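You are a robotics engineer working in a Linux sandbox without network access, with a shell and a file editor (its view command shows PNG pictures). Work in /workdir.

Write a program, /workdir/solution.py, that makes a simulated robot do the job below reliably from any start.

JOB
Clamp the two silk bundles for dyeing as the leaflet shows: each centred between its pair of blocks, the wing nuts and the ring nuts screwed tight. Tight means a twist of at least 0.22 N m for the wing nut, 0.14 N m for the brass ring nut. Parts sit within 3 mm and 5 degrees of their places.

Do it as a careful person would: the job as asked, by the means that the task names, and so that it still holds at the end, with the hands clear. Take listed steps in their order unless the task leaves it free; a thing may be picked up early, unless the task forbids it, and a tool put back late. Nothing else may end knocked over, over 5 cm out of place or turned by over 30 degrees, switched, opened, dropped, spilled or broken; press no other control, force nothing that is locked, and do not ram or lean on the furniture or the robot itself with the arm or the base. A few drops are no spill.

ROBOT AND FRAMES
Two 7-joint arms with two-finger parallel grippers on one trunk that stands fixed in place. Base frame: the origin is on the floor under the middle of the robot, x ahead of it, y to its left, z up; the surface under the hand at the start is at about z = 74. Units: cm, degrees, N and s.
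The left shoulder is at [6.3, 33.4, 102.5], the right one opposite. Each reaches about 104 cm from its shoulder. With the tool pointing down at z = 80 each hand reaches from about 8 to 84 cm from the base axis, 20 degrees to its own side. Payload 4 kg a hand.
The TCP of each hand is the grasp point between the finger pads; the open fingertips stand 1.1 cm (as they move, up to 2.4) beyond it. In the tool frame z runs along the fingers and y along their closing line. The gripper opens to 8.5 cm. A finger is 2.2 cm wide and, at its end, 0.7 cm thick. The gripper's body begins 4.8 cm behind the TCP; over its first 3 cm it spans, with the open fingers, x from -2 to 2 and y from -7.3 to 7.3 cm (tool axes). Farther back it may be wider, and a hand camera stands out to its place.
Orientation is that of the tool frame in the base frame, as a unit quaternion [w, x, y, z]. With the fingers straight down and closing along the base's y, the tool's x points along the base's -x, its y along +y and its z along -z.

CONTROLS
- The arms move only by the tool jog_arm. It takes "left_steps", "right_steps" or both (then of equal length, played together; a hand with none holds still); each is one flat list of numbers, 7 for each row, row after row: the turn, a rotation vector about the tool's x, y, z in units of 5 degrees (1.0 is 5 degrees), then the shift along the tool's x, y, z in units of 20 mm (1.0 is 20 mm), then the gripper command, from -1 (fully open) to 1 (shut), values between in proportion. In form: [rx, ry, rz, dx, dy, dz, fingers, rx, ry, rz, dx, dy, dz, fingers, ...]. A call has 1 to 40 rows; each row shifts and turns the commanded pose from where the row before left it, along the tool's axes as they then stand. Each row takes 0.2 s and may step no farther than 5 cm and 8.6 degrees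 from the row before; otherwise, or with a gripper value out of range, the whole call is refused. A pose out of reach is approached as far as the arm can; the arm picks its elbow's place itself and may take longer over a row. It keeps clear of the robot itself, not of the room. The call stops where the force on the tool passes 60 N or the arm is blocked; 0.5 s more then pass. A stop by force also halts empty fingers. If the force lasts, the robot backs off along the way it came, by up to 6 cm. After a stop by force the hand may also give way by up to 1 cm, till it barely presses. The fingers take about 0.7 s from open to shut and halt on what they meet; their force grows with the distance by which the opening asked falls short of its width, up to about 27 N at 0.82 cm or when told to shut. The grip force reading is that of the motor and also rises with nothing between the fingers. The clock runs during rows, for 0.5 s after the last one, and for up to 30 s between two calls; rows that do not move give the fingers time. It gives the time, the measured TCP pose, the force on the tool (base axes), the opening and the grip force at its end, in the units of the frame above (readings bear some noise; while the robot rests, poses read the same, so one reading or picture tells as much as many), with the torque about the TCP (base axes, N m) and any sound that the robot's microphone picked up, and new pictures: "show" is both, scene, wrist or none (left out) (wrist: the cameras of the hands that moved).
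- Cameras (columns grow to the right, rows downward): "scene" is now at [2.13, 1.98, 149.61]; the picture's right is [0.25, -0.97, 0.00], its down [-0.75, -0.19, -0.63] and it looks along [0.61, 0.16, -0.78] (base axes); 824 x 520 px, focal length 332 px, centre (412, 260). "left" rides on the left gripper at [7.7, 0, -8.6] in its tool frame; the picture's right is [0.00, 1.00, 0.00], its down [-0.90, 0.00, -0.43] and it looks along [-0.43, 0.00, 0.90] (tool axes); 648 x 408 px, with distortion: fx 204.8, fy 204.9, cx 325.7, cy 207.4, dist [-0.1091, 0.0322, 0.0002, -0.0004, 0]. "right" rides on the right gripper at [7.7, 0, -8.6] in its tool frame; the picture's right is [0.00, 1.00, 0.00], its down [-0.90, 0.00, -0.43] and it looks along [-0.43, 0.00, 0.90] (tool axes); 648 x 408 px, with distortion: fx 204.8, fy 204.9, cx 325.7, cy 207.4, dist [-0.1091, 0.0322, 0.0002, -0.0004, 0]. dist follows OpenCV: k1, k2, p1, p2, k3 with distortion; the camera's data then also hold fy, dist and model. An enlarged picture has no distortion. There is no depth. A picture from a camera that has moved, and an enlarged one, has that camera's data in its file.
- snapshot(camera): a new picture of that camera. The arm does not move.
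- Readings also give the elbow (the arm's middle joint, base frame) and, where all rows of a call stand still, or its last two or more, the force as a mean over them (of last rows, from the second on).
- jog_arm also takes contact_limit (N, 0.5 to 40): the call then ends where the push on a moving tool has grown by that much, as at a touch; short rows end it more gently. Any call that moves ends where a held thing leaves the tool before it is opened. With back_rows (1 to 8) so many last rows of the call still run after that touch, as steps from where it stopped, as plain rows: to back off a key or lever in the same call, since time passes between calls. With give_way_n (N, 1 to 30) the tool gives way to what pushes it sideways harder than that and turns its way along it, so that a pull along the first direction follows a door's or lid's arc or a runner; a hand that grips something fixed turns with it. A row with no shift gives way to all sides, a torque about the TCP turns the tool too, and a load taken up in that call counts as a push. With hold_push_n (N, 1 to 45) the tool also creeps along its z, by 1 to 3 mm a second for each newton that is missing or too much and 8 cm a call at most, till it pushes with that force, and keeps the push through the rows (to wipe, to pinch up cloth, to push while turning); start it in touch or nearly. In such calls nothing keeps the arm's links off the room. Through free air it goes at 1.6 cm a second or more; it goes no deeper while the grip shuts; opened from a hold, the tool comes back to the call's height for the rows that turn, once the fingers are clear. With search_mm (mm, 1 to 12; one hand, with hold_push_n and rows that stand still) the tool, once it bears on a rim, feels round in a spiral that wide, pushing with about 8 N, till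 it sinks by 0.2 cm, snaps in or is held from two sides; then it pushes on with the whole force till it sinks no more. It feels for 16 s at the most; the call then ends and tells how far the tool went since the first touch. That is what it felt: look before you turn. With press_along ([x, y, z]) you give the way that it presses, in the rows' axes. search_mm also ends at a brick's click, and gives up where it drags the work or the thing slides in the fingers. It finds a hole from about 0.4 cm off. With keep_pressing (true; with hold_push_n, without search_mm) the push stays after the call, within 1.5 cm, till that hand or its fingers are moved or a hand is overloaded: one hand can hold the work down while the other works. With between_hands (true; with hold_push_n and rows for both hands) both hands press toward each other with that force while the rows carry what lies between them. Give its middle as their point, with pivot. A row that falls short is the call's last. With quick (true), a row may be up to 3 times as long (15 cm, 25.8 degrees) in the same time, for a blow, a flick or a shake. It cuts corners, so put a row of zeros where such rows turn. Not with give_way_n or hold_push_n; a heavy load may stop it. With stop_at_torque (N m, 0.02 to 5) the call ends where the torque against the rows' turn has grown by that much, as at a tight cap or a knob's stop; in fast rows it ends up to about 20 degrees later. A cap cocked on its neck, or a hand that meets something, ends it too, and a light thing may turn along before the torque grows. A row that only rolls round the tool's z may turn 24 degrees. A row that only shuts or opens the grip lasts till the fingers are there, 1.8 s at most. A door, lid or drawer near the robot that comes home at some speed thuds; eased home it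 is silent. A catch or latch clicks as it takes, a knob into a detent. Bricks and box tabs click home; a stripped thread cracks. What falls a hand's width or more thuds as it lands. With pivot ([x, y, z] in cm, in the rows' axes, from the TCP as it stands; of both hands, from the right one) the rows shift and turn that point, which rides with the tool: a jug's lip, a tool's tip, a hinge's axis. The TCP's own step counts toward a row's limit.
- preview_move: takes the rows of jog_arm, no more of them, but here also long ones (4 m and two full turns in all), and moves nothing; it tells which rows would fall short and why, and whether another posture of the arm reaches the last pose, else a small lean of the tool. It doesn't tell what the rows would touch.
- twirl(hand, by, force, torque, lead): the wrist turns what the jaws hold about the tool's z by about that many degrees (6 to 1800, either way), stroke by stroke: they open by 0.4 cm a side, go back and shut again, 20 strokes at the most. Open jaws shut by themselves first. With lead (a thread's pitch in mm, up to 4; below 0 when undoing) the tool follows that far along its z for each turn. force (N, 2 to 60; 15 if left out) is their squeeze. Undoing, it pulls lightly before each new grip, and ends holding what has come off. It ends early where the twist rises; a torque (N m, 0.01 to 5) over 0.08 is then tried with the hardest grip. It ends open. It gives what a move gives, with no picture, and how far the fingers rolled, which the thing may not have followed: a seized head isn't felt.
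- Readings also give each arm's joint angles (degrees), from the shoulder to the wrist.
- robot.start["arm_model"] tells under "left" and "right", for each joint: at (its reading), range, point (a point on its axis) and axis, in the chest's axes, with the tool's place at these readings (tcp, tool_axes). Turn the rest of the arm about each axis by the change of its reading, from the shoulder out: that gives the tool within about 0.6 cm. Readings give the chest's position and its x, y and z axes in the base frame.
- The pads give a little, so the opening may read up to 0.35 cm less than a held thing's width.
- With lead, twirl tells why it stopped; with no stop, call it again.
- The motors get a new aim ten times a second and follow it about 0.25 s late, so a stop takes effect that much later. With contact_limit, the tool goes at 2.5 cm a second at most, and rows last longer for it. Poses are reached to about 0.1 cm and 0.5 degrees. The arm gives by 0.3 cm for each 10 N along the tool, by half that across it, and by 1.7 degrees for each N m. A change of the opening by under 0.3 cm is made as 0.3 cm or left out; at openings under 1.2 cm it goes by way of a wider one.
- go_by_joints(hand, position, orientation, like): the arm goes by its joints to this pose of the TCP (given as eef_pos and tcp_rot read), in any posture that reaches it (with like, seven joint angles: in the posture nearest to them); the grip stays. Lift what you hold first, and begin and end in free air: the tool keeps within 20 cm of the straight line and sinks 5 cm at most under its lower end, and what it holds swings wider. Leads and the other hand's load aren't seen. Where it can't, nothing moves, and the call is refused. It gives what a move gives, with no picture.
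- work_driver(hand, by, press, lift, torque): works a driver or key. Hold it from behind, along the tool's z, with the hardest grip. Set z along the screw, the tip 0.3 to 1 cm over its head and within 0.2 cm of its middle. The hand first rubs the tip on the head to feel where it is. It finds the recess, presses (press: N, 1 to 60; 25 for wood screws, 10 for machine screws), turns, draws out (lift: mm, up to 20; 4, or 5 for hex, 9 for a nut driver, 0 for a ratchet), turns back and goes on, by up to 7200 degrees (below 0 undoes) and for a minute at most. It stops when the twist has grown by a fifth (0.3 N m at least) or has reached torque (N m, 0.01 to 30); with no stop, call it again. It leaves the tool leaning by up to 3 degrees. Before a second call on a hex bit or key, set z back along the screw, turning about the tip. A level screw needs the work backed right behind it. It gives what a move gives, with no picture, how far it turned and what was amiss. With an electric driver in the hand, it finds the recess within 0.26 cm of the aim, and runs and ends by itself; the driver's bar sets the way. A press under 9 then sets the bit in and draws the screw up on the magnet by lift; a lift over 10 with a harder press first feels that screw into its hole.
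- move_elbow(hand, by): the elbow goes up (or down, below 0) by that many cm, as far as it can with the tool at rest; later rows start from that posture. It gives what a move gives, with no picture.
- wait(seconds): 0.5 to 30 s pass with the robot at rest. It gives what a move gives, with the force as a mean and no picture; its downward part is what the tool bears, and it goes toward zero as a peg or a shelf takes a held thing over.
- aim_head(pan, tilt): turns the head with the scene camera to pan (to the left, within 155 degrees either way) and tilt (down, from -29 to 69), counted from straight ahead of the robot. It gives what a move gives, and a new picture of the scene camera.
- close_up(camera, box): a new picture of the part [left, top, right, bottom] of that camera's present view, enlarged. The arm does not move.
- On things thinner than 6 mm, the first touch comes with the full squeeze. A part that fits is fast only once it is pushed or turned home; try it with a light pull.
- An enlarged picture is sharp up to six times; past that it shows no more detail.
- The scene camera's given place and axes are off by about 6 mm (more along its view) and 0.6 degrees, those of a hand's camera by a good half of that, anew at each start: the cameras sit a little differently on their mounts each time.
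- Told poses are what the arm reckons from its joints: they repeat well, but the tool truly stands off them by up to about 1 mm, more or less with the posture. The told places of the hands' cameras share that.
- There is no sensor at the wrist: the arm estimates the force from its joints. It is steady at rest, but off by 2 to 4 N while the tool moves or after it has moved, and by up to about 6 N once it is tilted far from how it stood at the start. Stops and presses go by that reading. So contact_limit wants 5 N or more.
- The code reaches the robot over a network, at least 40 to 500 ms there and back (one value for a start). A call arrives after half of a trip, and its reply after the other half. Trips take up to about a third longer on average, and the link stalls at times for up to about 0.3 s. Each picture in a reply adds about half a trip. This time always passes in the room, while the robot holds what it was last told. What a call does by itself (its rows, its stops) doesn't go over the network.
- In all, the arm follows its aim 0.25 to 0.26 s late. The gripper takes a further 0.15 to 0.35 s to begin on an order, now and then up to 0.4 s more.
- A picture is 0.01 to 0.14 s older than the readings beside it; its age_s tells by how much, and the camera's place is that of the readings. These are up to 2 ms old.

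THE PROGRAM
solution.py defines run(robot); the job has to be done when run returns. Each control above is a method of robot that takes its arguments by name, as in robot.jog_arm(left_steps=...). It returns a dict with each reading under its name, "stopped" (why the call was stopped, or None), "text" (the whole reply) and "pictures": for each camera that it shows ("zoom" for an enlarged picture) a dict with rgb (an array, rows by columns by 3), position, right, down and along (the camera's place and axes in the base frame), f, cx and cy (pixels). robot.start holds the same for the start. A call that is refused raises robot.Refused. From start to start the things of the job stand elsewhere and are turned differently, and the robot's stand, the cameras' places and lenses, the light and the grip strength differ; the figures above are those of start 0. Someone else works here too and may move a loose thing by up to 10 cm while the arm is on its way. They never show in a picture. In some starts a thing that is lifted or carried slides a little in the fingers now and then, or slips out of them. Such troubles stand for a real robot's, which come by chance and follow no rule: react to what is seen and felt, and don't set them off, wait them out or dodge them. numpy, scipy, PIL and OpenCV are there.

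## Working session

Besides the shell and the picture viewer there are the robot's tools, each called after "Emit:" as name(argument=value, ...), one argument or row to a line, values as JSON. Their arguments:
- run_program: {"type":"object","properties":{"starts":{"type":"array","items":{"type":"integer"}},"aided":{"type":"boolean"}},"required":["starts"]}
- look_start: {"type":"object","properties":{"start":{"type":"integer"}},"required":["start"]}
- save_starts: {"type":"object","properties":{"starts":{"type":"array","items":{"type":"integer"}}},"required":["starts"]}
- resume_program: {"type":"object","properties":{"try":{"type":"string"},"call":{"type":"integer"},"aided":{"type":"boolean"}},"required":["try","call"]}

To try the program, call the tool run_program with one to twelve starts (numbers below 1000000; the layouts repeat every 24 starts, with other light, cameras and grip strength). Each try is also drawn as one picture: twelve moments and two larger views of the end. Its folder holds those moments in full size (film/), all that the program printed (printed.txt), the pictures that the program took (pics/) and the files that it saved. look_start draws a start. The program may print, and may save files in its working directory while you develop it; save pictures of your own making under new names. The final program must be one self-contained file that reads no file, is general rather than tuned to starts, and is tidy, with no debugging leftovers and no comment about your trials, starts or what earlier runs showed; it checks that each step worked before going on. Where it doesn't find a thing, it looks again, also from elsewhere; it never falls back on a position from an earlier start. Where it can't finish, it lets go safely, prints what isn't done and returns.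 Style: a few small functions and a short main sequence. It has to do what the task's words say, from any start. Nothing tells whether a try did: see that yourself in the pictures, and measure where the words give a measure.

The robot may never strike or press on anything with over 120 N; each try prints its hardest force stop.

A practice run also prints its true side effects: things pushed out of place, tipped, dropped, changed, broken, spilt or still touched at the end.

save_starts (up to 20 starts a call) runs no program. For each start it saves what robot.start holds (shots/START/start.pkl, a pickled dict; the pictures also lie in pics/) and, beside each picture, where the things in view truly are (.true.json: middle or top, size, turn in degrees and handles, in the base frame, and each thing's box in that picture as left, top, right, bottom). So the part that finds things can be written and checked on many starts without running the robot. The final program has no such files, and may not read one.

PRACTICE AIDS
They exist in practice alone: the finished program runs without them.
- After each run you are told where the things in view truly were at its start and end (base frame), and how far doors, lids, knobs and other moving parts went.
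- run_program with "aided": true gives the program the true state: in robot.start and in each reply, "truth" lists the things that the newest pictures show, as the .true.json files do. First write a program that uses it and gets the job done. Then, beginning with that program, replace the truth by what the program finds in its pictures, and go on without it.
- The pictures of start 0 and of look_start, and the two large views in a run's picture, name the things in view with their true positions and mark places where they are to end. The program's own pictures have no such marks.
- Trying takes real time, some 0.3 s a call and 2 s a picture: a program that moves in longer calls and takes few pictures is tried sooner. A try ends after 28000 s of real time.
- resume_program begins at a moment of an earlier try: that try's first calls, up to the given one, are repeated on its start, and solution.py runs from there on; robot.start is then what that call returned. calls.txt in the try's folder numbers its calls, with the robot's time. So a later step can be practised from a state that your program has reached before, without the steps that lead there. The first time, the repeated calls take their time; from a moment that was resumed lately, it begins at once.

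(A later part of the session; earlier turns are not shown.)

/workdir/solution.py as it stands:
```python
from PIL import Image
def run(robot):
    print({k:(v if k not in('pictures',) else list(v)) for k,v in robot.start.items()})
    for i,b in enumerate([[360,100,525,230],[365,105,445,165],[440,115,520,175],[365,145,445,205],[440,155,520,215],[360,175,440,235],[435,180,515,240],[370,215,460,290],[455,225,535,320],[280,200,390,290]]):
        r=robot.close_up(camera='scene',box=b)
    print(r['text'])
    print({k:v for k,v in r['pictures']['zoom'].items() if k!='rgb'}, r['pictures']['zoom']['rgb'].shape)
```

View /tmp/m0.png

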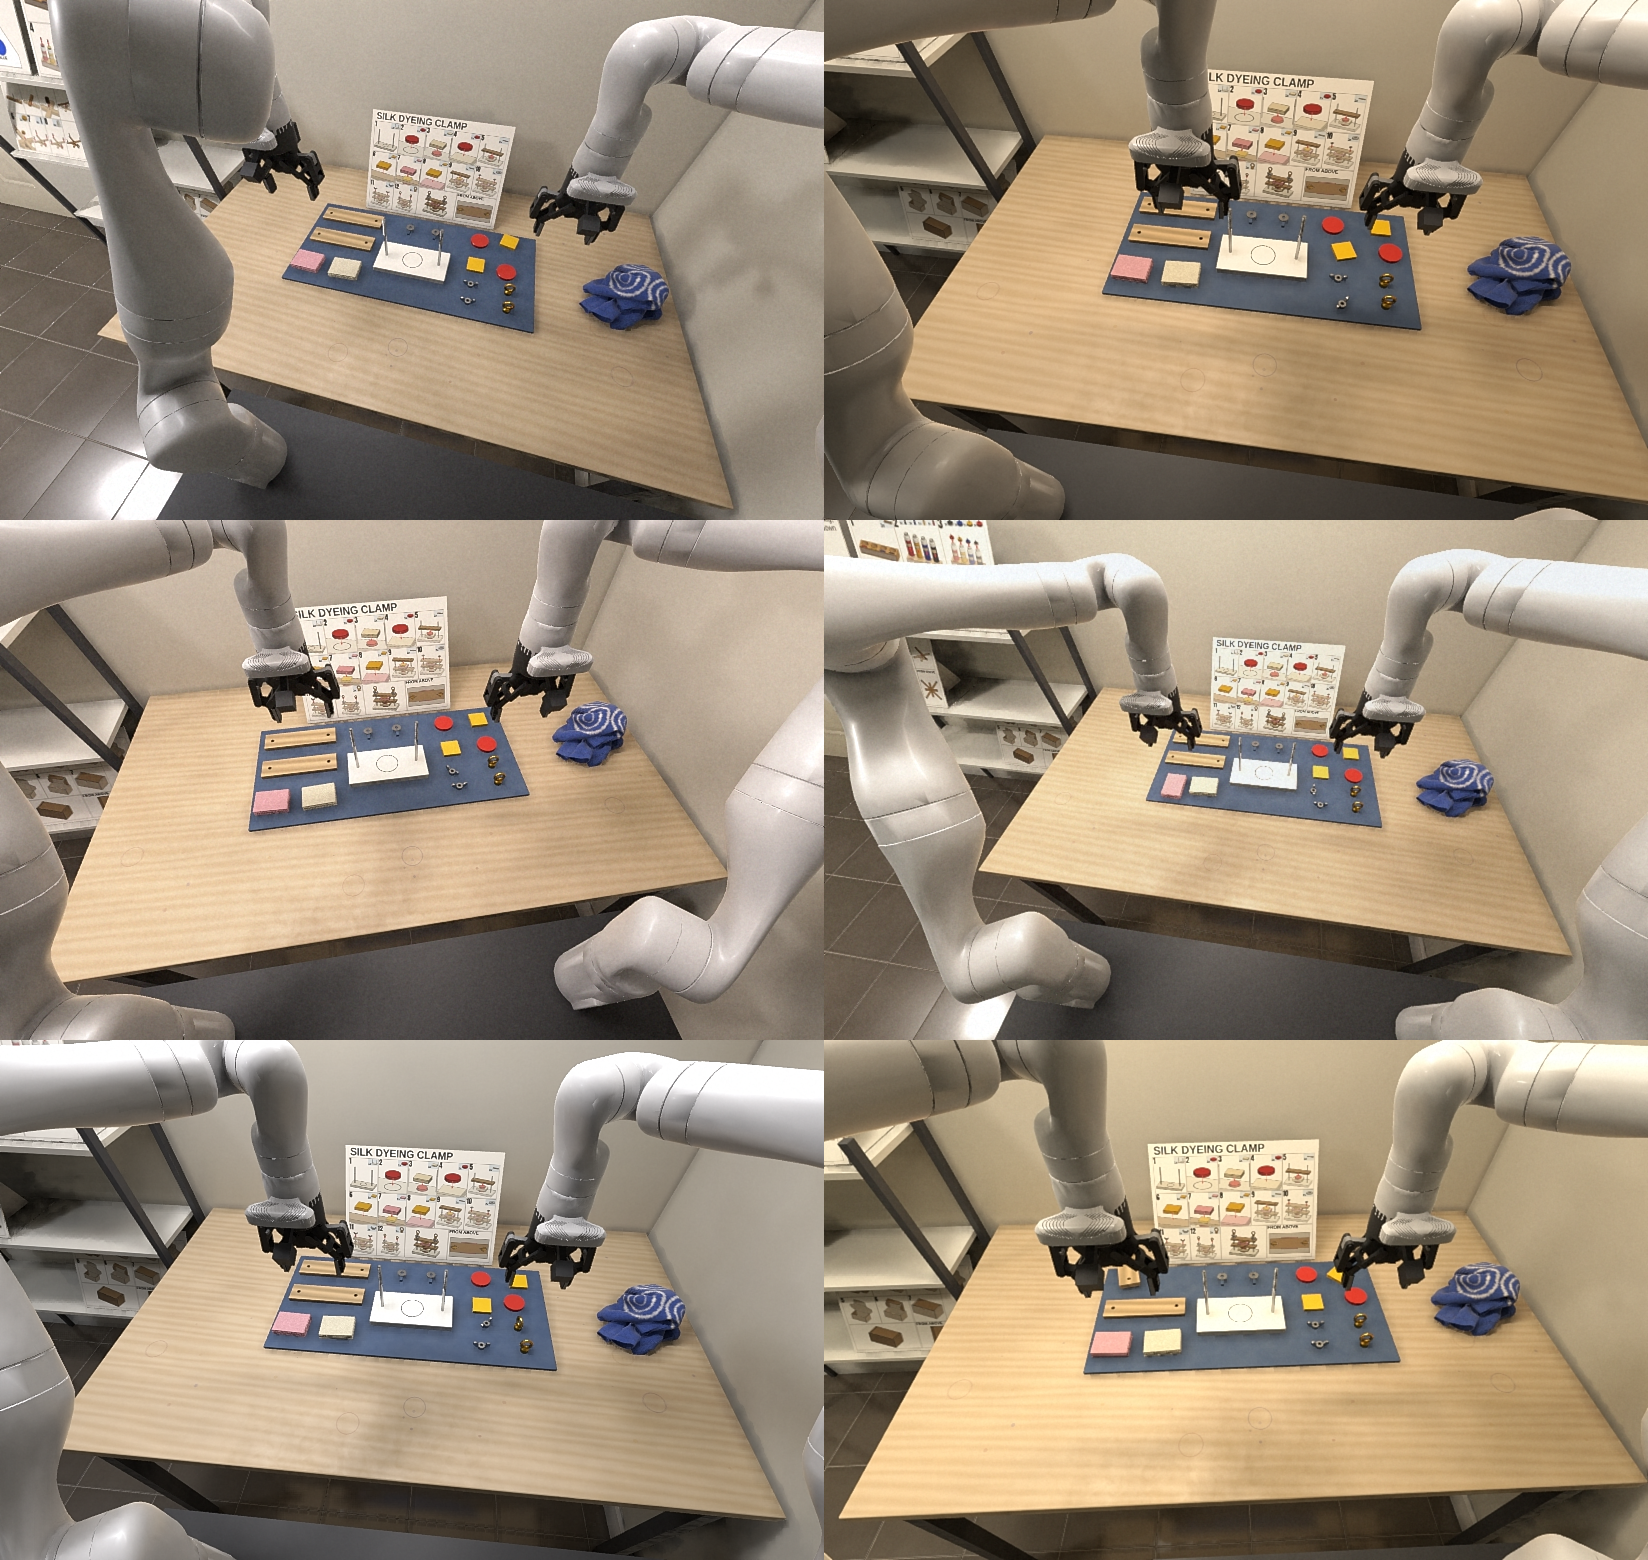

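View /tmp/m1.png

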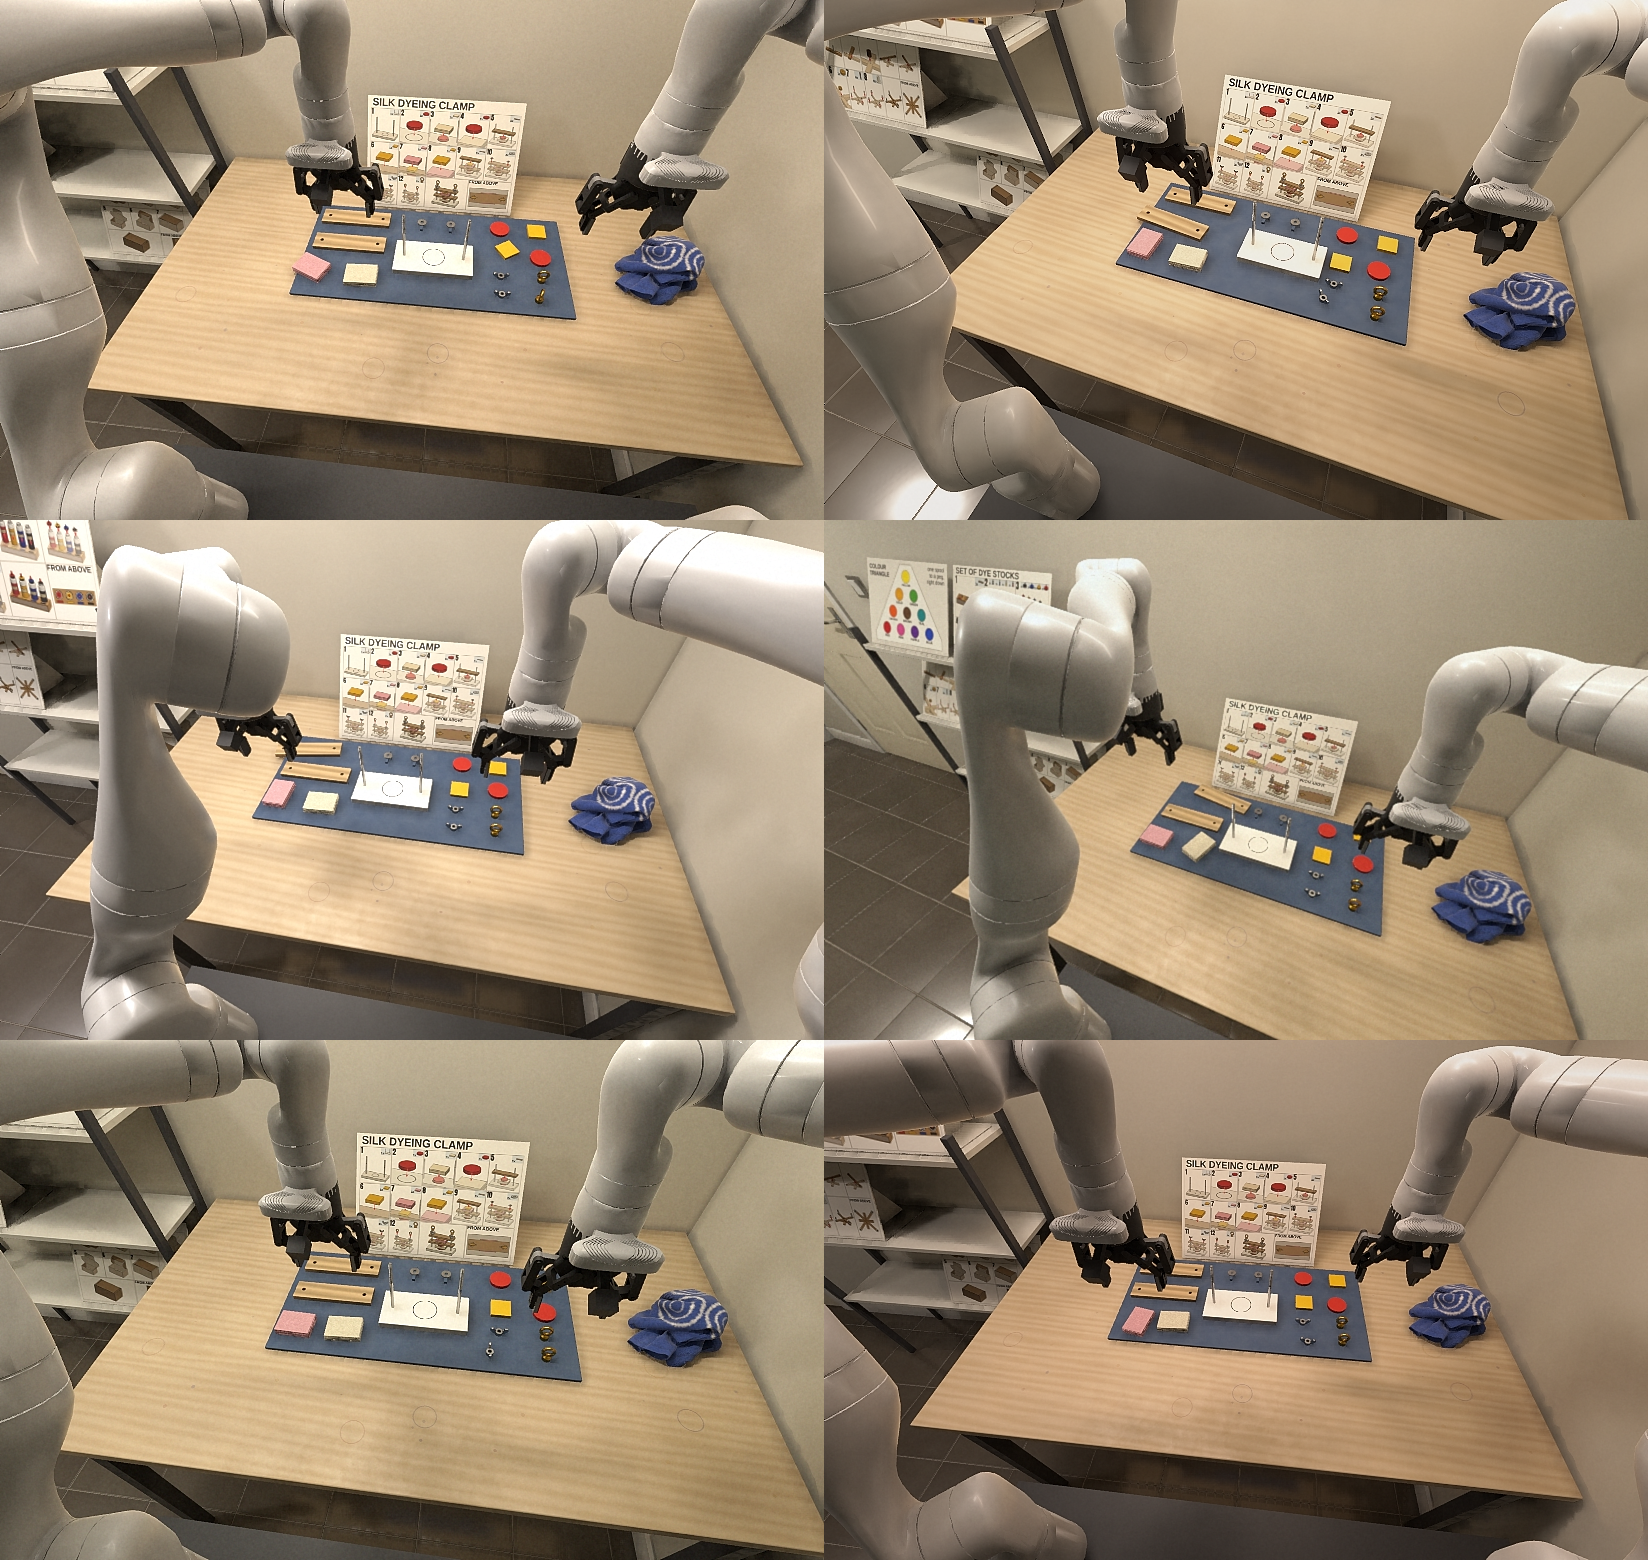

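Emit:
save_starts(
  starts=[12,13,14,15,16,17,18,19,20,21,22,23,24,29,31,53],
)

```text
shots/12: start.pkl, pics/000_scene.true.json, pics/000_right.true.json, pics/000_left.true.json
shots/13: start.pkl, pics/000_scene.true.json, pics/000_right.true.json, pics/000_left.true.json
shots/14: start.pkl, pics/000_scene.true.json, pics/000_right.true.json, pics/000_left.true.json
shots/15: start.pkl, pics/000_scene.true.json, pics/000_right.true.json, pics/000_left.true.json
shots/16: start.pkl, pics/000_scene.true.json, pics/000_right.true.json, pics/000_left.true.json
shots/17: start.pkl, pics/000_scene.true.json, pics/000_right.true.json, pics/000_left.true.json
shots/18: start.pkl, pics/000_scene.true.json, pics/000_right.true.json, pics/000_left.true.json
shots/19: start.pkl, pics/000_scene.true.json, pics/000_right.true.json, pics/000_left.true.json
shots/20: start.pkl, pics/000_scene.true.json, pics/000_right.true.json, pics/000_left.true.json
shots/21: start.pkl, pics/000_scene.true.json, pics/000_right.true.json, pics/000_left.true.json
shots/22: start.pkl, pics/000_scene.true.json, pics/000_right.true.json, pics/000_left.true.json
shots/23: start.pkl, pics/000_scene.true.json, pics/000_right.true.json, pics/000_left.true.json
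shots/24: start.pkl, pics/000_scene.true.json, pics/000_right.true.json, pics/000_left.true.json
shots/29: start.pkl, pics/000_scene.true.json, pics/000_right.true.json, pics/000_left.true.json
shots/31: start.pkl, pics/000_scene.true.json, pics/000_right.true.json, pics/000_left.true.json
shots/53: start.pkl, pics/000_scene.true.json, pics/000_right.true.json, pics/000_left.true.json
```

```bash
cd /workdir && cat > /tmp/a.py <<'E'
import json,pickle,sys
import numpy as np
from PIL import Image
nom={'clamp base':[(0,0)],'red round block':[(13,-17.5),(3.5,-27.5)],'yellow square block':[(13,-27.5),(3.5,-17.5)],'cream silk bundle':[(-7,17.5)],'pink silk bundle':[(-7,28.7)],'clamp bar':[(13,22.5),(3.5,22.5)],'steel washer':[(13,4),(13,-4)],'wing nut':[(-3.5,-17),(-9,-17)],'brass ring nut':[(-3.5,-27),(-9,-27)]}
for s in list(range(25))+[29,31,53]:
    st=pickle.load(open(f'shots/{s}/start.pkl','rb'))
    T={}
    for c in ('scene','left','right'):
        for t in json.load(open(f'shots/{s}/pics/000_{c}.true.json'))['things']:
            T[(t['name'],tuple(t['centre']))]=t
    offs=[np.array(t['centre'][:2])-np.array(n) for t in T.values() for n in nom.get(t['name'],[])]
    offs=np.array(offs); o=offs[np.argmax([(np.abs(offs-q).max(1)<.15).sum() for q in offs])]
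    out=[]
    for t in T.values():
        if t['name'] in nom:
            r=np.array(t['centre'][:2])-o
            if min(np.abs(r-n).max() for n in nom[t['name']])>.15: out.append(f"{t['name'].split()[0]} {t['name'].split()[-1]} {r.round(1)} {t['yaw']:.0f}"+(f" tilt{t['tilt']} {t['foot_top_z']}" if t['tilt'] or t['foot_top_z'][0]!=74.9 else ''))
    print(s,o,len([t for t in T.values() if t['name'] in nom]),'j7',st['left_joint angles'][-1],st['right_joint angles'][-1],'f',st['pictures']['scene']['f'],st['pictures']['left']['f'],'|','; '.join(out))
E
python3 /tmp/a.py
```

```text
0 [59.5 16.5] 15 j7 -147.6 143.0 f 331.8 204.8 | red block [  3. -26.] 121; yellow block [ 14.8 -26.1] 76
1 [59.5  1.5] 15 j7 142.1 142.7 f 407.8 204.8 | red block [ 12.3 -16.1] -150; red block [  5.3 -29.2] -42; yellow block [  4.5 -18.5] 108; wing nut [-10.1 -17.7] 140
2 [59.5 -3.5] 15 j7 142.6 135.7 f 361.2 204.8 | wing nut [ -4.3 -16.2] 42
3 [64.5  1.5] 15 j7 134.2 143.6 f 309.8 204.8 | pink bundle [-8.  26.5] 179; wing nut [ -4.1 -15.1] 178
4 [64.5  6.5] 15 j7 136.9 144.7 f 385.5 204.8 | red block [  5.2 -25.8] -148; wing nut [ -2.4 -18.4] 137; brass nut [ -2.6 -26.1] -164
5 [64.5 -3.5] 15 j7 145.6 139.9 f 416.8 204.8 | red block [  5.  -28.3] 102; clamp bar [19.9 29. ] -167 tilt5 [74.0, 76.8]; yellow block [ 12.7 -25.9] -134
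6 [64.5  1.5] 15 j7 135.4 142.1 f 373.0 204.8 | yellow block [  5.5 -19.1] -146; pink bundle [-5.8 30.3] 67; brass nut [ -9.5 -25.8] -19
7 [64.5 16.5] 15 j7 153.5 143.6 f 406.5 204.8 | clamp base [ 1.4 -3.6] 89; red block [  3.9 -26.3] 64; pink bundle [-6.2 29.4] -4; clamp bar [ 2.9 26.2] -97; wing nut [ -8.1 -15.5] -141
8 [64.5 16.5] 15 j7 -144.1 142.5 f 371.9 204.8 | red block [  4.7 -27.6] 90; clamp bar [12.1 27.7] 99; pink bundle [-5.6 29.5] -1
9 [59.5 16.5] 15 j7 -151.0 138.2 f 325.3 204.8 | red block [  4.6 -28.4] 41; cream bundle [-5.9 15.7] -20; clamp bar [14.4 16.9] -99; yellow block [ 14.9 -27.4] -85
10 [64.5  6.5] 15 j7 146.2 141.7 f 417.9 204.8 | wing nut [ -9.2 -15. ] -179
11 [64.5  6.5] 15 j7 132.3 145.0 f 345.7 204.8 | red block [  3.5 -26.6] 81; pink bundle [-7.9 26.8] 169; wing nut [ -9.8 -18.1] -97
12 [64.5  1.5] 15 j7 144.0 138.8 f 346.0 204.8 | cream bundle [-5.6 16.4] 98; yellow block [ 13.9 -26. ] -123; wing nut [ -2.1 -15.3] 99; brass nut [ -3.4 -25.2] -65; brass nut [ -8.2 -25.2] 36
13 [59.5 11.5] 15 j7 149.9 141.2 f 369.3 204.8 | yellow block [ 14.8 -25.7] -40; yellow block [  4.8 -17.2] 143; wing nut [ -3.9 -15. ] -58
14 [59.5 -3.5] 15 j7 146.3 139.6 f 338.1 204.8 | yellow block [ 14.4 -25.1] 162; yellow block [  4.  -18.8] 101; pink bundle [-5.2 30.7] 21; wing nut [ -3.6 -18.2] -4
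15 [59.5  1.5] 15 j7 141.3 138.2 f 389.0 204.8 | cream bundle [-6.7 19.4] -162; clamp bar [18.9 28.1] 177 tilt5 [74.0, 76.9]; yellow block [  4.  -18.7] -170
16 [59.5 11.5] 15 j7 158.2 143.2 f 400.8 204.8 | red block [  5.2 -26.8] -28; yellow block [ 13.6 -26.9] 14; wing nut [ -3.6 -15.5] 170
17 [64.5  1.5] 14 j7 149.2 138.6 f 307.6 204.8 | clamp base [-0.5 -2. ] 129; yellow block [ 12.  -29.2] 66; yellow block [  5.  -19.3] 163
18 [64.5  6.5] 15 j7 135.6 144.7 f 372.9 204.8 | clamp bar [11.1 25.7] 82; pink bundle [-5.7 30.7] 18
19 [59.5  6.5] 15 j7 163.0 140.8 f 314.3 204.8 | yellow block [ 11.7 -28.6] -92; yellow block [  3.7 -15.9] -2
20 [59.5  6.5] 15 j7 153.3 139.2 f 324.9 204.8 | red block [ 12.6 -19.4] 75; yellow block [  4.7 -17. ] -140; wing nut [ -2.8 -17.8] -66
21 [64.5  6.5] 15 j7 148.8 143.9 f 331.3 204.8 | red block [  4.5 -28.6] -137; cream bundle [-7.9 15.2] 7; clamp bar [11.1 17.5] -89; yellow block [  2.7 -19.3] 18; brass nut [ -4.8 -26.7] -58
22 [59.5  6.5] 15 j7 161.6 140.8 f 338.1 204.8 | pink bundle [-8.8 27.5] -90
23 [59.5  1.5] 15 j7 142.6 141.8 f 378.4 204.8 | red block [ 11.2 -17.5] -85; red block [  5.3 -27.2] -75; cream bundle [-7.2 19.4] -177; wing nut [ -9.7 -18.3] -36
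24 [59.5 16.5] 15 j7 -158.7 141.4 f 333.3 204.8 | red block [  3. -26.] 121; yellow block [ 14.8 -26.1] 76
29 [64.5 -3.5] 15 j7 140.4 -156.1 f 320.4 204.8 | red block [  5.  -28.3] 102; clamp bar [19.9 29. ] -167 tilt5 [74.0, 76.8]; yellow block [ 12.7 -25.9] -134
31 [64.5 16.5] 15 j7 163.5 137.2 f 380.4 204.8 | clamp base [ 1.4 -3.6] 89; red block [  3.9 -26.3] 64; pink bundle [-6.2 29.4] -4; clamp bar [ 2.9 26.2] -97; wing nut [ -8.1 -15.5] -141
53 [64.5 -3.5] 15 j7 146.0 150.2 f 345.0 204.8 | red block [  5.  -28.3] 102; clamp bar [19.9 29. ] -167 tilt5 [74.0, 76.8]; yellow block [ 12.7 -25.9] -134
```

```bash
mkdir -p /workdir/dev && cd /workdir && cat > dev/lib0.py <<'E'
import numpy as np, cv2, time, pickle
from scipy.spatial.transform import Rotation as Rot
np.set_printoptions(precision=3, suppress=True, linewidth=200)
def Rz(a): return Rot.from_euler('z',a,degrees=True).as_matrix()
def Ry(a): return Rot.from_euler('y',a,degrees=True).as_matrix()
def Rx(a): return Rot.from_euler('x',a,degrees=True).as_matrix()
def down(yaw,lean=0): return Rz(yaw)@np.diag([1.,-1,-1])@Ry(lean)   # yaw: heading of tool x (camera side)
def quat(R): return [float(v) for v in Rot.from_matrix(R).as_quat(scalar_first=True)]
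class Arm:
    def __init__(s,robot,side):
        s.robot,s.side,s.r=robot,side,robot.start; s.grip=-1. if s.r[side+'_grasp_force']<5 and s.width>8 else 1.
    @property
    def p(s): return np.array(s.r[s.side+'_eef_pos'])
    @property
    def R(s): return Rot.from_quat(s.r[s.side+'_tcp_rot'],scalar_first=True).as_matrix()
    @property
    def width(s): return s.r[s.side+'_gripper_width']
    @property
    def yaw(s): return np.degrees(np.arctan2(s.R[1,0],s.R[0,0]))
    def log(s,tag=''):
        r=s.r;k=s.side
        print(f"{tag:10s} t={r['time_s']:.1f} {k[0]} p={s.p} yaw={s.yaw:.1f} z={s.R[:2,2]*57.3} F={r[k+'_force']} M={r[k+'_moment']} w={s.width} g={r[k+'_grasp_force']} q={[round(v) for v in r[k+'_joint angles']]} stop={r['stopped']}")
    def extra(s):
        print('   >>',[l for l in s.r['text'].split('\n') if not l.startswith(('left_','right_','time_s','chest','head'))])
    def jog(s,rows,**kw):
        s.r=s.robot.jog_arm(**{s.side+'_steps':[float(v) for v in np.ravel(rows)]},**kw); return s.r
    def rows(s,p,R,step=3.,turn=8.):
        p0,R0=s.p,s.R
        rv=Rot.from_matrix(R0.T@R).as_rotvec(degrees=True); d=np.array(p)-p0
        n=int(max(1,np.ceil(np.linalg.norm(d)/step),np.ceil(np.linalg.norm(rv)/turn)))
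        out=[]
        for i in range(n):
            Ri=R0@Rot.from_rotvec(rv*i/n,degrees=True).as_matrix()
            out.append([*(rv/n/5),*(Ri.T@d/n/2),s.grip])
        return out
    def go(s,p,R=None,step=3.,still=0,**kw):
        rows=s.rows(p,s.R if R is None else R,step)+[[0]*6+[s.grip]]*still
        for i in range(0,len(rows),40): s.jog(rows[i:i+40],**kw)
        return s.r
    def fingers(s,w,**kw):
        s.grip=float(np.clip(1-2*w/8.5,-1,1)); return s.jog([[0]*6+[s.grip]],**kw)
    def joints(s,p,R,like=None):
        kw={'like':like} if like else {}
        s.r=s.robot.go_by_joints(hand=s.side,position=[float(v) for v in p],orientation=quat(R),**kw); return s.r
def truth(r,name): return [t for t in r.get('truth',[]) if name in t['name']]
def show(r,*names):
    for t in r.get('truth',[]):
        if any(n in t['name'] for n in names): print('     T',t['name'],t['centre'],t.get('size'),t.get('yaw'),t.get('tilt'),t.get('foot_top_z'),{k:v for k,v in t.items() if k not in('name','centre','size','yaw','tilt','foot_top_z','box')})
E
cat > dev/e1.py <<'E'
def run(robot):
    L,R=Arm(robot,'left'),Arm(robot,'right')
    L.joints([45,45,105],down(90),like=[-30,35,-40,85,20,75,60]); L.log('gbj'); L.extra()
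    r=robot.aim_head(pan=0,tilt=35); c=r['pictures']['scene']; print({k:v for k,v in c.items() if k!='rgb'})
    P=c['position']+55*c['along']
    z=-c['right']; y=c['along']; x=np.cross(y,z)
    if x[2]<0: x,y=-x,-y
    M=np.c_[x,y,z]
    R.joints(P+8*z,M); R.log('side'); R.extra()
    for w in (8.5,5.7,0):
        R.fingers(w); R.log('w')
        r=robot.close_up(camera='scene',box=[412-110,260-85,412+110,260+54])
    R.fingers(7)
    R.go(P+8*z,M@Rz(90 if (M@Rz(90))[:,0]@c['along']<0 else -90)); R.log('front')
    for w in (8.5,5.7,2.4,0):
        R.fingers(w); R.log('w')
        r=robot.close_up(camera='scene',box=[412-110,260-70,412+110,260+69])
    R.fingers(8.5)
    R.joints([50,-15,100],down(-90),like=[-10,35,-40,85,20,75,-60]); R.log('gbj')
    for p,yaw in (([55,-10,95],-90),([55,-10,95],-90),([55,-10,95],-90),([60,0,100],0),([60,0,100],0),([60,15,100],90),([60,15,100],90),([60,15,100],170),([60,15,100],170),([60.05,15,100],170),([60.1,15,100],170),([60.1,15,100],170)):
        t=time.time(); R.go(p,down(yaw)); R.log(f'{time.time()-t:.1f}')
    for w in (8.5,5.7,2.4,0):
        r=R.fingers(w,show='wrist'); R.log('w'); c=r['pictures']['right']; print(R.R.T@(c['position']-R.p),R.R.T@c['right'],R.R.T@c['along'])
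    R.extra()
    r=robot.preview_move(right_steps=[0,0,-20,0,0,0,1]); print(r)
E
cat dev/lib0.py dev/e1.py > solution.py
```

```text
(no output)
```

Emit:
run_program(
  starts=[0],
  aided=true,
)

```text
start 0: the program ran to its end; ended at 82 s after 38 calls; force stops 0; side effects: none; picture: runs/004_start0/film.png
truly, at the start (base frame, cm): clamp base middle [59.5, 16.5, 82.7], turned -90.0 degrees; red round block middle [72.5, -1.0, 75.4], turned 90.0 degrees; red round block middle [62.5, -9.5, 75.4], turned 121.0 degrees; cream silk bundle middle [52.5, 34.0, 75.8], turned 93.0 degrees; clamp bar middle [72.5, 39.0, 75.5], turned 90.0 degrees; yellow square block middle [74.3, -9.6, 75.4], turned 76.0 degrees; yellow square block middle [63.0, -1.0, 75.4], turned 90.0 degrees; pink silk bundle middle [52.5, 45.2, 75.8], turned 88.0 degrees; clamp bar middle [63.0, 39.0, 75.5], turned 90.0 degrees; steel washer middle [72.5, 20.5, 75.8], turned 90.0 degrees; steel washer middle [72.5, 12.5, 75.8], turned 90.0 degrees; wing nut middle [56.0, -0.5, 75.8], turned 90.0 degrees; brass ring nut middle [56.0, -10.5, 77.0], turned 90.0 degrees; wing nut middle [50.5, -0.5, 75.8], turned 90.0 degrees; brass ring nut middle [50.5, -10.5, 77.0], turned 90.0 degrees; blue tie-dyed t-shirt middle [62.2, -40.4, 77.2], its own corners (two of the hem, then the upper outer ends) [[70.1, -39.9, 74.1], [62.9, -40.8, 74.1], [57.3, -30.6, 74.1], [67.7, -48.1, 74.1]], the middle of its top edge [53.8, -38.2, 74.5], 20% lying open
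truly, at the end (base frame, cm): clamp base middle [59.5, 16.5, 82.7], turned -90.0 degrees; red round block middle [72.5, -1.0, 75.4], turned 90.0 degrees; red round block middle [62.5, -9.5, 75.4], turned 121.0 degrees; cream silk bundle middle [52.5, 34.0, 75.8], turned 93.0 degrees; clamp bar middle [72.5, 39.0, 75.5], turned 90.0 degrees; yellow square block middle [74.3, -9.6, 75.4], turned 76.0 degrees; yellow square block middle [63.0, -1.0, 75.4], turned 90.0 degrees; pink silk bundle middle [52.5, 45.2, 75.8], turned 88.0 degrees; clamp bar middle [63.0, 39.0, 75.5], turned 90.0 degrees; steel washer middle [72.5, 20.5, 75.8], turned 90.0 degrees; steel washer middle [72.5, 12.5, 75.8], turned 90.0 degrees; wing nut middle [56.0, -0.5, 75.8], turned 90.0 degrees; brass ring nut middle [56.0, -10.5, 77.0], turned 90.0 degrees; wing nut middle [50.5, -0.5, 75.8], turned 90.0 degrees; brass ring nut middle [50.5, -10.5, 77.0], turned 90.0 degrees; blue work board middle [62.0, 16.5, 74.8], turned -90.0 degrees
10, 74] stop=None
[ 7.609  0.045 -8.598] [-0.003  1.    -0.001] [-0.431 -0.001  0.903]
   >> ["right joints allow a turn about the tool's z of: [250.0, -100.0]", 'hardest press of base, trunk or arm so far: 58 N', 'stops so far: 1']
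{'stopped': None, 'text': 'every row is in reach', 'every row is in reach': '', 'truth': [{'name': 'clamp base', 'centre': [59.5, 16.5, 82.7], 'size': [20.0, 10.0, 15.6], 'yaw': -90.0, 'tilt': 0, 'foot_top_z': [74.9, 90.5]}, {'name': 'red round block', 'centre': [72.5, -1.0, 75.4], 'size': [5.2, 5.2, 1.0], 'yaw': 90.0, 'tilt': 0, 'foot_top_z': [74.9, 75.9]}, {'name': 'red round block', 'centre': [62.5, -9.5, 75.4], 'size': [5.2, 5.2, 1.0], 'yaw': 121.0, 'tilt': 0, 'foot_top_z': [74.9, 75.9]}, {'name': 'cream silk bundle', 'centre': [52.5, 34.0, 75.8], 'size': [8.0, 5.7, 1.8], 'yaw': 93.0, 'tilt': 0, 'foot_top_z': [74.9, 76.7]}, {'name': 'clamp bar', 'centre': [72.5, 39.0, 75.5], 'size': [19.0, 5.0, 1.2], 'yaw': 90.0, 'tilt': 0, 'foot_top_z': [74.9, 76.1]}, {'name': 'yellow square block', 'centre': [74.3, -9.6, 75.4], 'size': [4.6, 4.6, 1.0], 'yaw': 76.0, 'tilt': 0, 'foot_top_z': [74.9, 75.9]}, {'name': 'yellow square block', 'centre': [63.0, -1.0, 75.4], 'size': [4.6, 4.6, 1.0], 'yaw': 90.0, 'tilt': 0, 'foot_top_z': [74.9, 75.9]}, {'name': 'pink silk bundle', 'centre': [52.5, 45.2, 75.8], 'size': [8.0, 5.7, 1.8], 'yaw': 88.0, 'tilt': 0, 'foot_top_z': [74.9, 76.7]}, {'name': 'clamp bar', 'centre': [63.0, 39.0, 75.5], 'size': [19.0, 5.0, 1.2], 'yaw': 90.0, 'tilt': 0, 'foot_top_z': [74.9, 76.1]}, {'name': 'steel washer', 'centre': [72.5, 20.5, 75.8], 'size': [2.4, 2.4, 0.3], 'yaw': 90.0, 'tilt': 0, 'foot_top_z': [75.7, 76.0]}, {'name': 'steel washer', 'centre': [72.5, 12.5, 75.8], 'size': [2.4, 2.4, 0.3], 'yaw': 90.0, 'tilt': 0, 'foot_top_z': [75.7, 76.0]}, {'name': 'wing nut', 'centre': [56.0, -0.5, 75.8], 'size': [4.0, 1.6, 1.9], 'yaw': 90.0, 'tilt': 0, 'foot_top_z': [74.9, 76.8]}, {'name': 'brass ring nut', 'centre': [56.0, -10.5, 77.0], 'size': [3.3, 1.9, 4.2], 'yaw': 90.0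, 'tilt': 0, 'foot_top_z': [74.9, 79.1]}, {'name': 'wing nut', 'centre': [50.5, -0.5, 75.8], 'size': [4.0, 1.6, 1.9], 'yaw': 90.0, 'tilt': 0, 'foot_top_z': [74.9, 76.8]}, {'name': 'brass ring nut', 'centre': [50.5, -10.5, 77.0], 'size': [3.3, 1.9, 4.2], 'yaw': 90.0, 'tilt': 0, 'foot_top_z': [74.9, 79.1]}, {'name': 'blue work board', 'centre': [62.0, 16.5, 74.8], 'size': [68.0, 32.0, 1.7], 'yaw': -90.0, 'tilt': 0, 'foot_top_z': [74.0, 75.7]}], 'pictures': {}}
```

```bash
cd /workdir && cut -c1-260 runs/004_start0/printed.txt; ls runs/004_start0/pics | grep png | tr '\n' ' '; cat > dev/mont.py <<'E'
import sys,glob,numpy as np
from PIL import Image, ImageDraw
# mont.py out cols width files...
out,cols,w=sys.argv[1],int(sys.argv[2]),int(sys.argv[3])
ims=[]
for f in sys.argv[4:]:
    im=Image.open(f).convert('RGB'); im=im.resize((w,int(im.height*w/im.width)),Image.LANCZOS); ImageDraw.Draw(im).text((3,3),f.split('/')[-1],fill=(0,255,0)); ims.append(im)
h=max(i.height for i in ims)
M=Image.new('RGB',(cols*w,h*((len(ims)+cols-1)//cols)))
for k,im in enumerate(ims): M.paste(im,(k%cols*w,k//cols*h))
M.save(out)
E
python3 dev/mont.py /tmp/m.png 2 824 $(ls runs/004_start0/pics/*zoom.png | sed -n '1,2p;4,5p')
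```

```text
gbj        t=5.5 l p=[ 45.06  44.94 105.  ] yaw=90.0 z=[-0.162  0.   ] F=[1.2, 0.4, 0.7] M=[-0.05, 0.19, -0.11] w=8.51 g=0.0 q=[24, 19, 57, 91, -16, 79, -55] stop=None
   >> []
{'position': array([  3.68,   0.03, 152.01]), 'right': array([ 0.002, -1.   ,  0.   ]), 'down': array([-0.576, -0.001, -0.818]), 'along': array([ 0.818,  0.002, -0.576]), 'f': 331.8, 'cx': 412.0, 'cy': 260.0, 'age_s': 0.052}
side       t=12.6 r p=[ 48.32   8.56 120.37] yaw=0.9 z=[-0.503 57.297] F=[-3.0, 1.5, -0.8] M=[0.05, -0.05, -0.62] w=8.51 g=0.1 q=[-27, 50, -73, 100, -67, 36, 88] stop=None
   >> ['the right upper arm leant on something, up to 19 N']
w          t=13.6 r p=[ 48.33   8.56 120.38] yaw=0.8 z=[-0.54  57.297] F=[-2.9, 1.6, -0.9] M=[0.07, -0.07, -0.61] w=8.51 g=0.1 q=[-27, 50, -74, 100, -67, 36, 88] stop=None
w          t=15.8 r p=[ 48.31   8.58 120.37] yaw=0.9 z=[-0.503 57.297] F=[-3.1, 2.1, -0.6] M=[0.19, -0.15, -0.74] w=5.72 g=0.1 q=[-27, 50, -74, 100, -68, 36, 88] stop=None
w          t=18.2 r p=[ 48.27   8.6  120.38] yaw=0.8 z=[-0.431 57.298] F=[-2.9, 2.1, -0.8] M=[0.07, -0.01, -0.57] w=0.0 g=19.2 q=[-27, 50, -74, 100, -68, 36, 89] stop=None
front      t=22.9 r p=[ 47.57   9.08 120.8 ] yaw=3.3 z=[-0.972 57.285] F=[-3.1, 0.7, -0.2] M=[0.1, 0.12, -0.61] w=7.07 g=0.0 q=[-26, 47, -72, 100, -69, 37, 103] stop=stopped in row 4 (right hand): the arm was blocked (upper arm on something outside); the comma
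w          t=24.4 r p=[ 47.56   9.08 120.81] yaw=3.2 z=[-1.018 57.285] F=[-3.0, 0.7, -0.2] M=[0.1, 0.12, -0.61] w=8.51 g=0.0 q=[-26, 47, -72, 100, -69, 37, 103] stop=None
w          t=26.7 r p=[ 47.56   9.08 120.81] yaw=3.2 z=[-1.018 57.285] F=[-3.0, 0.7, -0.2] M=[0.1, 0.13, -0.62] w=5.72 g=0.0 q=[-26, 47, -72, 100, -69, 37, 103] stop=None
w          t=28.8 r p=[ 47.56   9.08 120.81] yaw=3.2 z=[-1.018 57.285] F=[-3.0, 0.7, -0.2] M=[0.1, 0.13, -0.6] w=2.45 g=0.0 q=[-26, 47, -72, 100, -69, 37, 103] stop=None
w          t=30.9 r p=[ 47.56   9.08 120.81] yaw=3.2 z=[-1.018 57.285] F=[-3.0, 0.7, -0.2] M=[0.1, 0.12, -0.61] w=0.0 g=20.0 q=[-26, 47, -72, 100, -69, 37, 103] stop=None
gbj        t=45.0 r p=[ 49.98 -15.    99.96] yaw=-90.0 z=[0.    0.162] F=[-0.6, 1.7, -1.0] M=[-0.31, 0.05, 0.03] w=8.48 g=0.0 q=[26, 25, 6, 84, -3, 72, -110] stop=None
1.1        t=46.6 r p=[ 55.06 -10.    94.97] yaw=-90.0 z=[0.    0.162] F=[-0.6, 0.1, 0.2] M=[-0.15, -0.02, 0.12] w=8.48 g=0.0 q=[28, 36, 6, 74, -4, 70, -112] stop=None
0.5        t=47.7 r p=[ 54.93 -10.04  95.  ] yaw=-90.0 z=[ 0.081 -0.405] F=[-0.9, 0.6, -0.4] M=[-0.31, 0.0, 0.18] w=8.48 g=0.2 q=[29, 36, 6, 74, -4, 70, -112] stop=None
0.6        t=48.7 r p=[ 55.04 -10.03  94.99] yaw=-90.0 z=[0.    0.162] F=[-1.6, -0.1, -0.5] M=[-0.09, 0.05, 0.06] w=8.48 g=0.1 q=[28, 36, 6, 74, -4, 70, -112] stop=None
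2.5        t=52.0 r p=[ 59.97   0.15 100.08] yaw=-0.0 z=[-0.115 -0.344] F=[-1.0, -0.2, -0.7] M=[0.04, -0.09, 0.08] w=8.48 g=0.0 q=[28, 50, -13, 38, 10, 93, -36] stop=None
1.0        t=53.0 r p=[ 59.97  -0.07 100.03] yaw=-0.2 z=[-0.114  0.344] F=[-0.6, 0.4, -0.1] M=[-0.02, -0.01, -0.12] w=8.48 g=0.0 q=[27, 50, -14, 39, 10, 92, -36] stop=None
1.5        t=55.4 r p=[59.87  8.33 99.92] yaw=50.9 z=[0.059 0.409] F=[-0.5, -0.4, -0.6] M=[0.0, -0.07, 0.18] w=8.48 g=0.1 q=[37, 67, -16, 2, 15, 111, 13] stop=None
0.8        t=56.5 r p=[59.8   8.61 99.99] yaw=52.8 z=[0.513 0.255] F=[-0.6, 0.4, -0.3] M=[0.05, -0.03, -0.02] w=8.48 g=0.0 q=[37, 66, -16, 4, 15, 110, 15] stop=None
3.8        t=62.2 r p=[59.73  9.33 99.78] yaw=68.1 z=[0.918 0.482] F=[-0.2, 0.6, -0.9] M=[-0.14, 0.16, -0.02] w=8.48 g=0.0 q=[38, 67, -5, 1, 5, 111, 30] stop=None
2.4        t=65.6 r p=[59.54  9.79 99.75] yaw=80.0 z=[0.744 1.074] F=[-0.1, -0.2, -0.6] M=[-0.02, 0.08, -0.03] w=8.48 g=0.0 q=[38, 67, -10, 1, 10, 110, 41] stop=None
3.3        t=71.3 r p=[59.41 10.37 99.66] yaw=91.1 z=[1.369 0.905] F=[-0.3, 0.0, -0.9] M=[0.08, 0.14, -0.06] w=8.48 g=0.0 q=[39, 67, -2, 1, 2, 110, 52] stop=None
1.3        t=72.6 r p=[59.34 10.58 99.67] yaw=96.2 z=[1.31  1.288] F=[0.6, -0.5, -1.2] M=[0.02, -0.03, 0.21] w=8.48 g=0.1 q=[39, 67, -1, 2, 1, 110, 57] stop=None
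2.1        t=75.6 r p=[59.2  11.27 99.48] yaw=113.5 z=[1.673 1.507] F=[-0.6, -0.5, -0.4] M=[0.06, -0.03, -0.01] w=8.48 g=0.0 q=[40, 67, 17, 1, -17, 110, 74] stop=None
w          t=76.6 r p=[59.21 11.27 99.5 ] yaw=113.5 z=[1.736 1.603] F=[-0.6, -0.5, -0.5] M=[0.06, -0.04, 0.0] w=8.48 g=0.1 q=[40, 67, 17, 1, -17, 110, 74] stop=None
[ 7.627  0.071 -8.611] [-0.002  1.     0.001] [-0.431 -0.002  0.902]
w          t=78.5 r p=[59.23 11.23 99.49] yaw=113.5 z=[1.223 2.075] F=[-0.8, 0.2, -1.0] M=[-0.04, 0.05, 0.08] w=5.69 g=0.1 q=[39, 67, 17, 1, -17, 110, 74] stop=None
[ 7.609  0.045 -8.598] [-0.003  1.    -0.   ] [-0.431 -0.001  0.903]
w          t=80.2 r p=[59.23 11.23 99.5 ] yaw=113.5 z=[1.223 2.075] F=[-0.8, 0.2, -1.0] M=[-0.05, 0.05, 0.08] w=2.39 g=0.0 q=[39, 67, 17, 1, -17, 110, 74] stop=None
[ 7.613  0.035 -8.598] [-0.003  1.    -0.   ] [-0.431 -0.001  0.903]
w          t=81.8 r p=[59.23 11.23 99.5 ] yaw=113.5 z=[1.223 2.075] F=[-0.8, 0.2, -1.0] M=[-0.05, 0.05, 0.09] w=0.0 g=22.1 q=[39, 67, 17, 1, -17, 110, 74] stop=None
[ 7.609  0.045 -8.598] [-0.003  1.    -0.001] [-0.431 -0.001  0.903]
   >> ["right joints allow a turn about the tool's z of: [250.0, -100.0]", 'hardest press of base, trunk or arm so far: 58 N', 'stops so far: 1']
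{'stopped': None, 'text': 'every row is in reach', 'every row is in reach': '', 'truth': [{'name': 'clamp base', 'centre': [59.5, 16.5, 82.7], 'size': [20.0, 10.0, 15.6], 'yaw': -90.0, 'tilt': 0, 'foot_top_z': [74.9, 90.5]}, {'name': 'red round block', 'centre
000_left.png 000_right.png 000_scene.png 003_scene.png 007_zoom.png 009_zoom.png 012_zoom.png 017_zoom.png 019_zoom.png 021_zoom.png 024_zoom.png 043_right.png 045_right.png 046_right.png 047_right.png 
```

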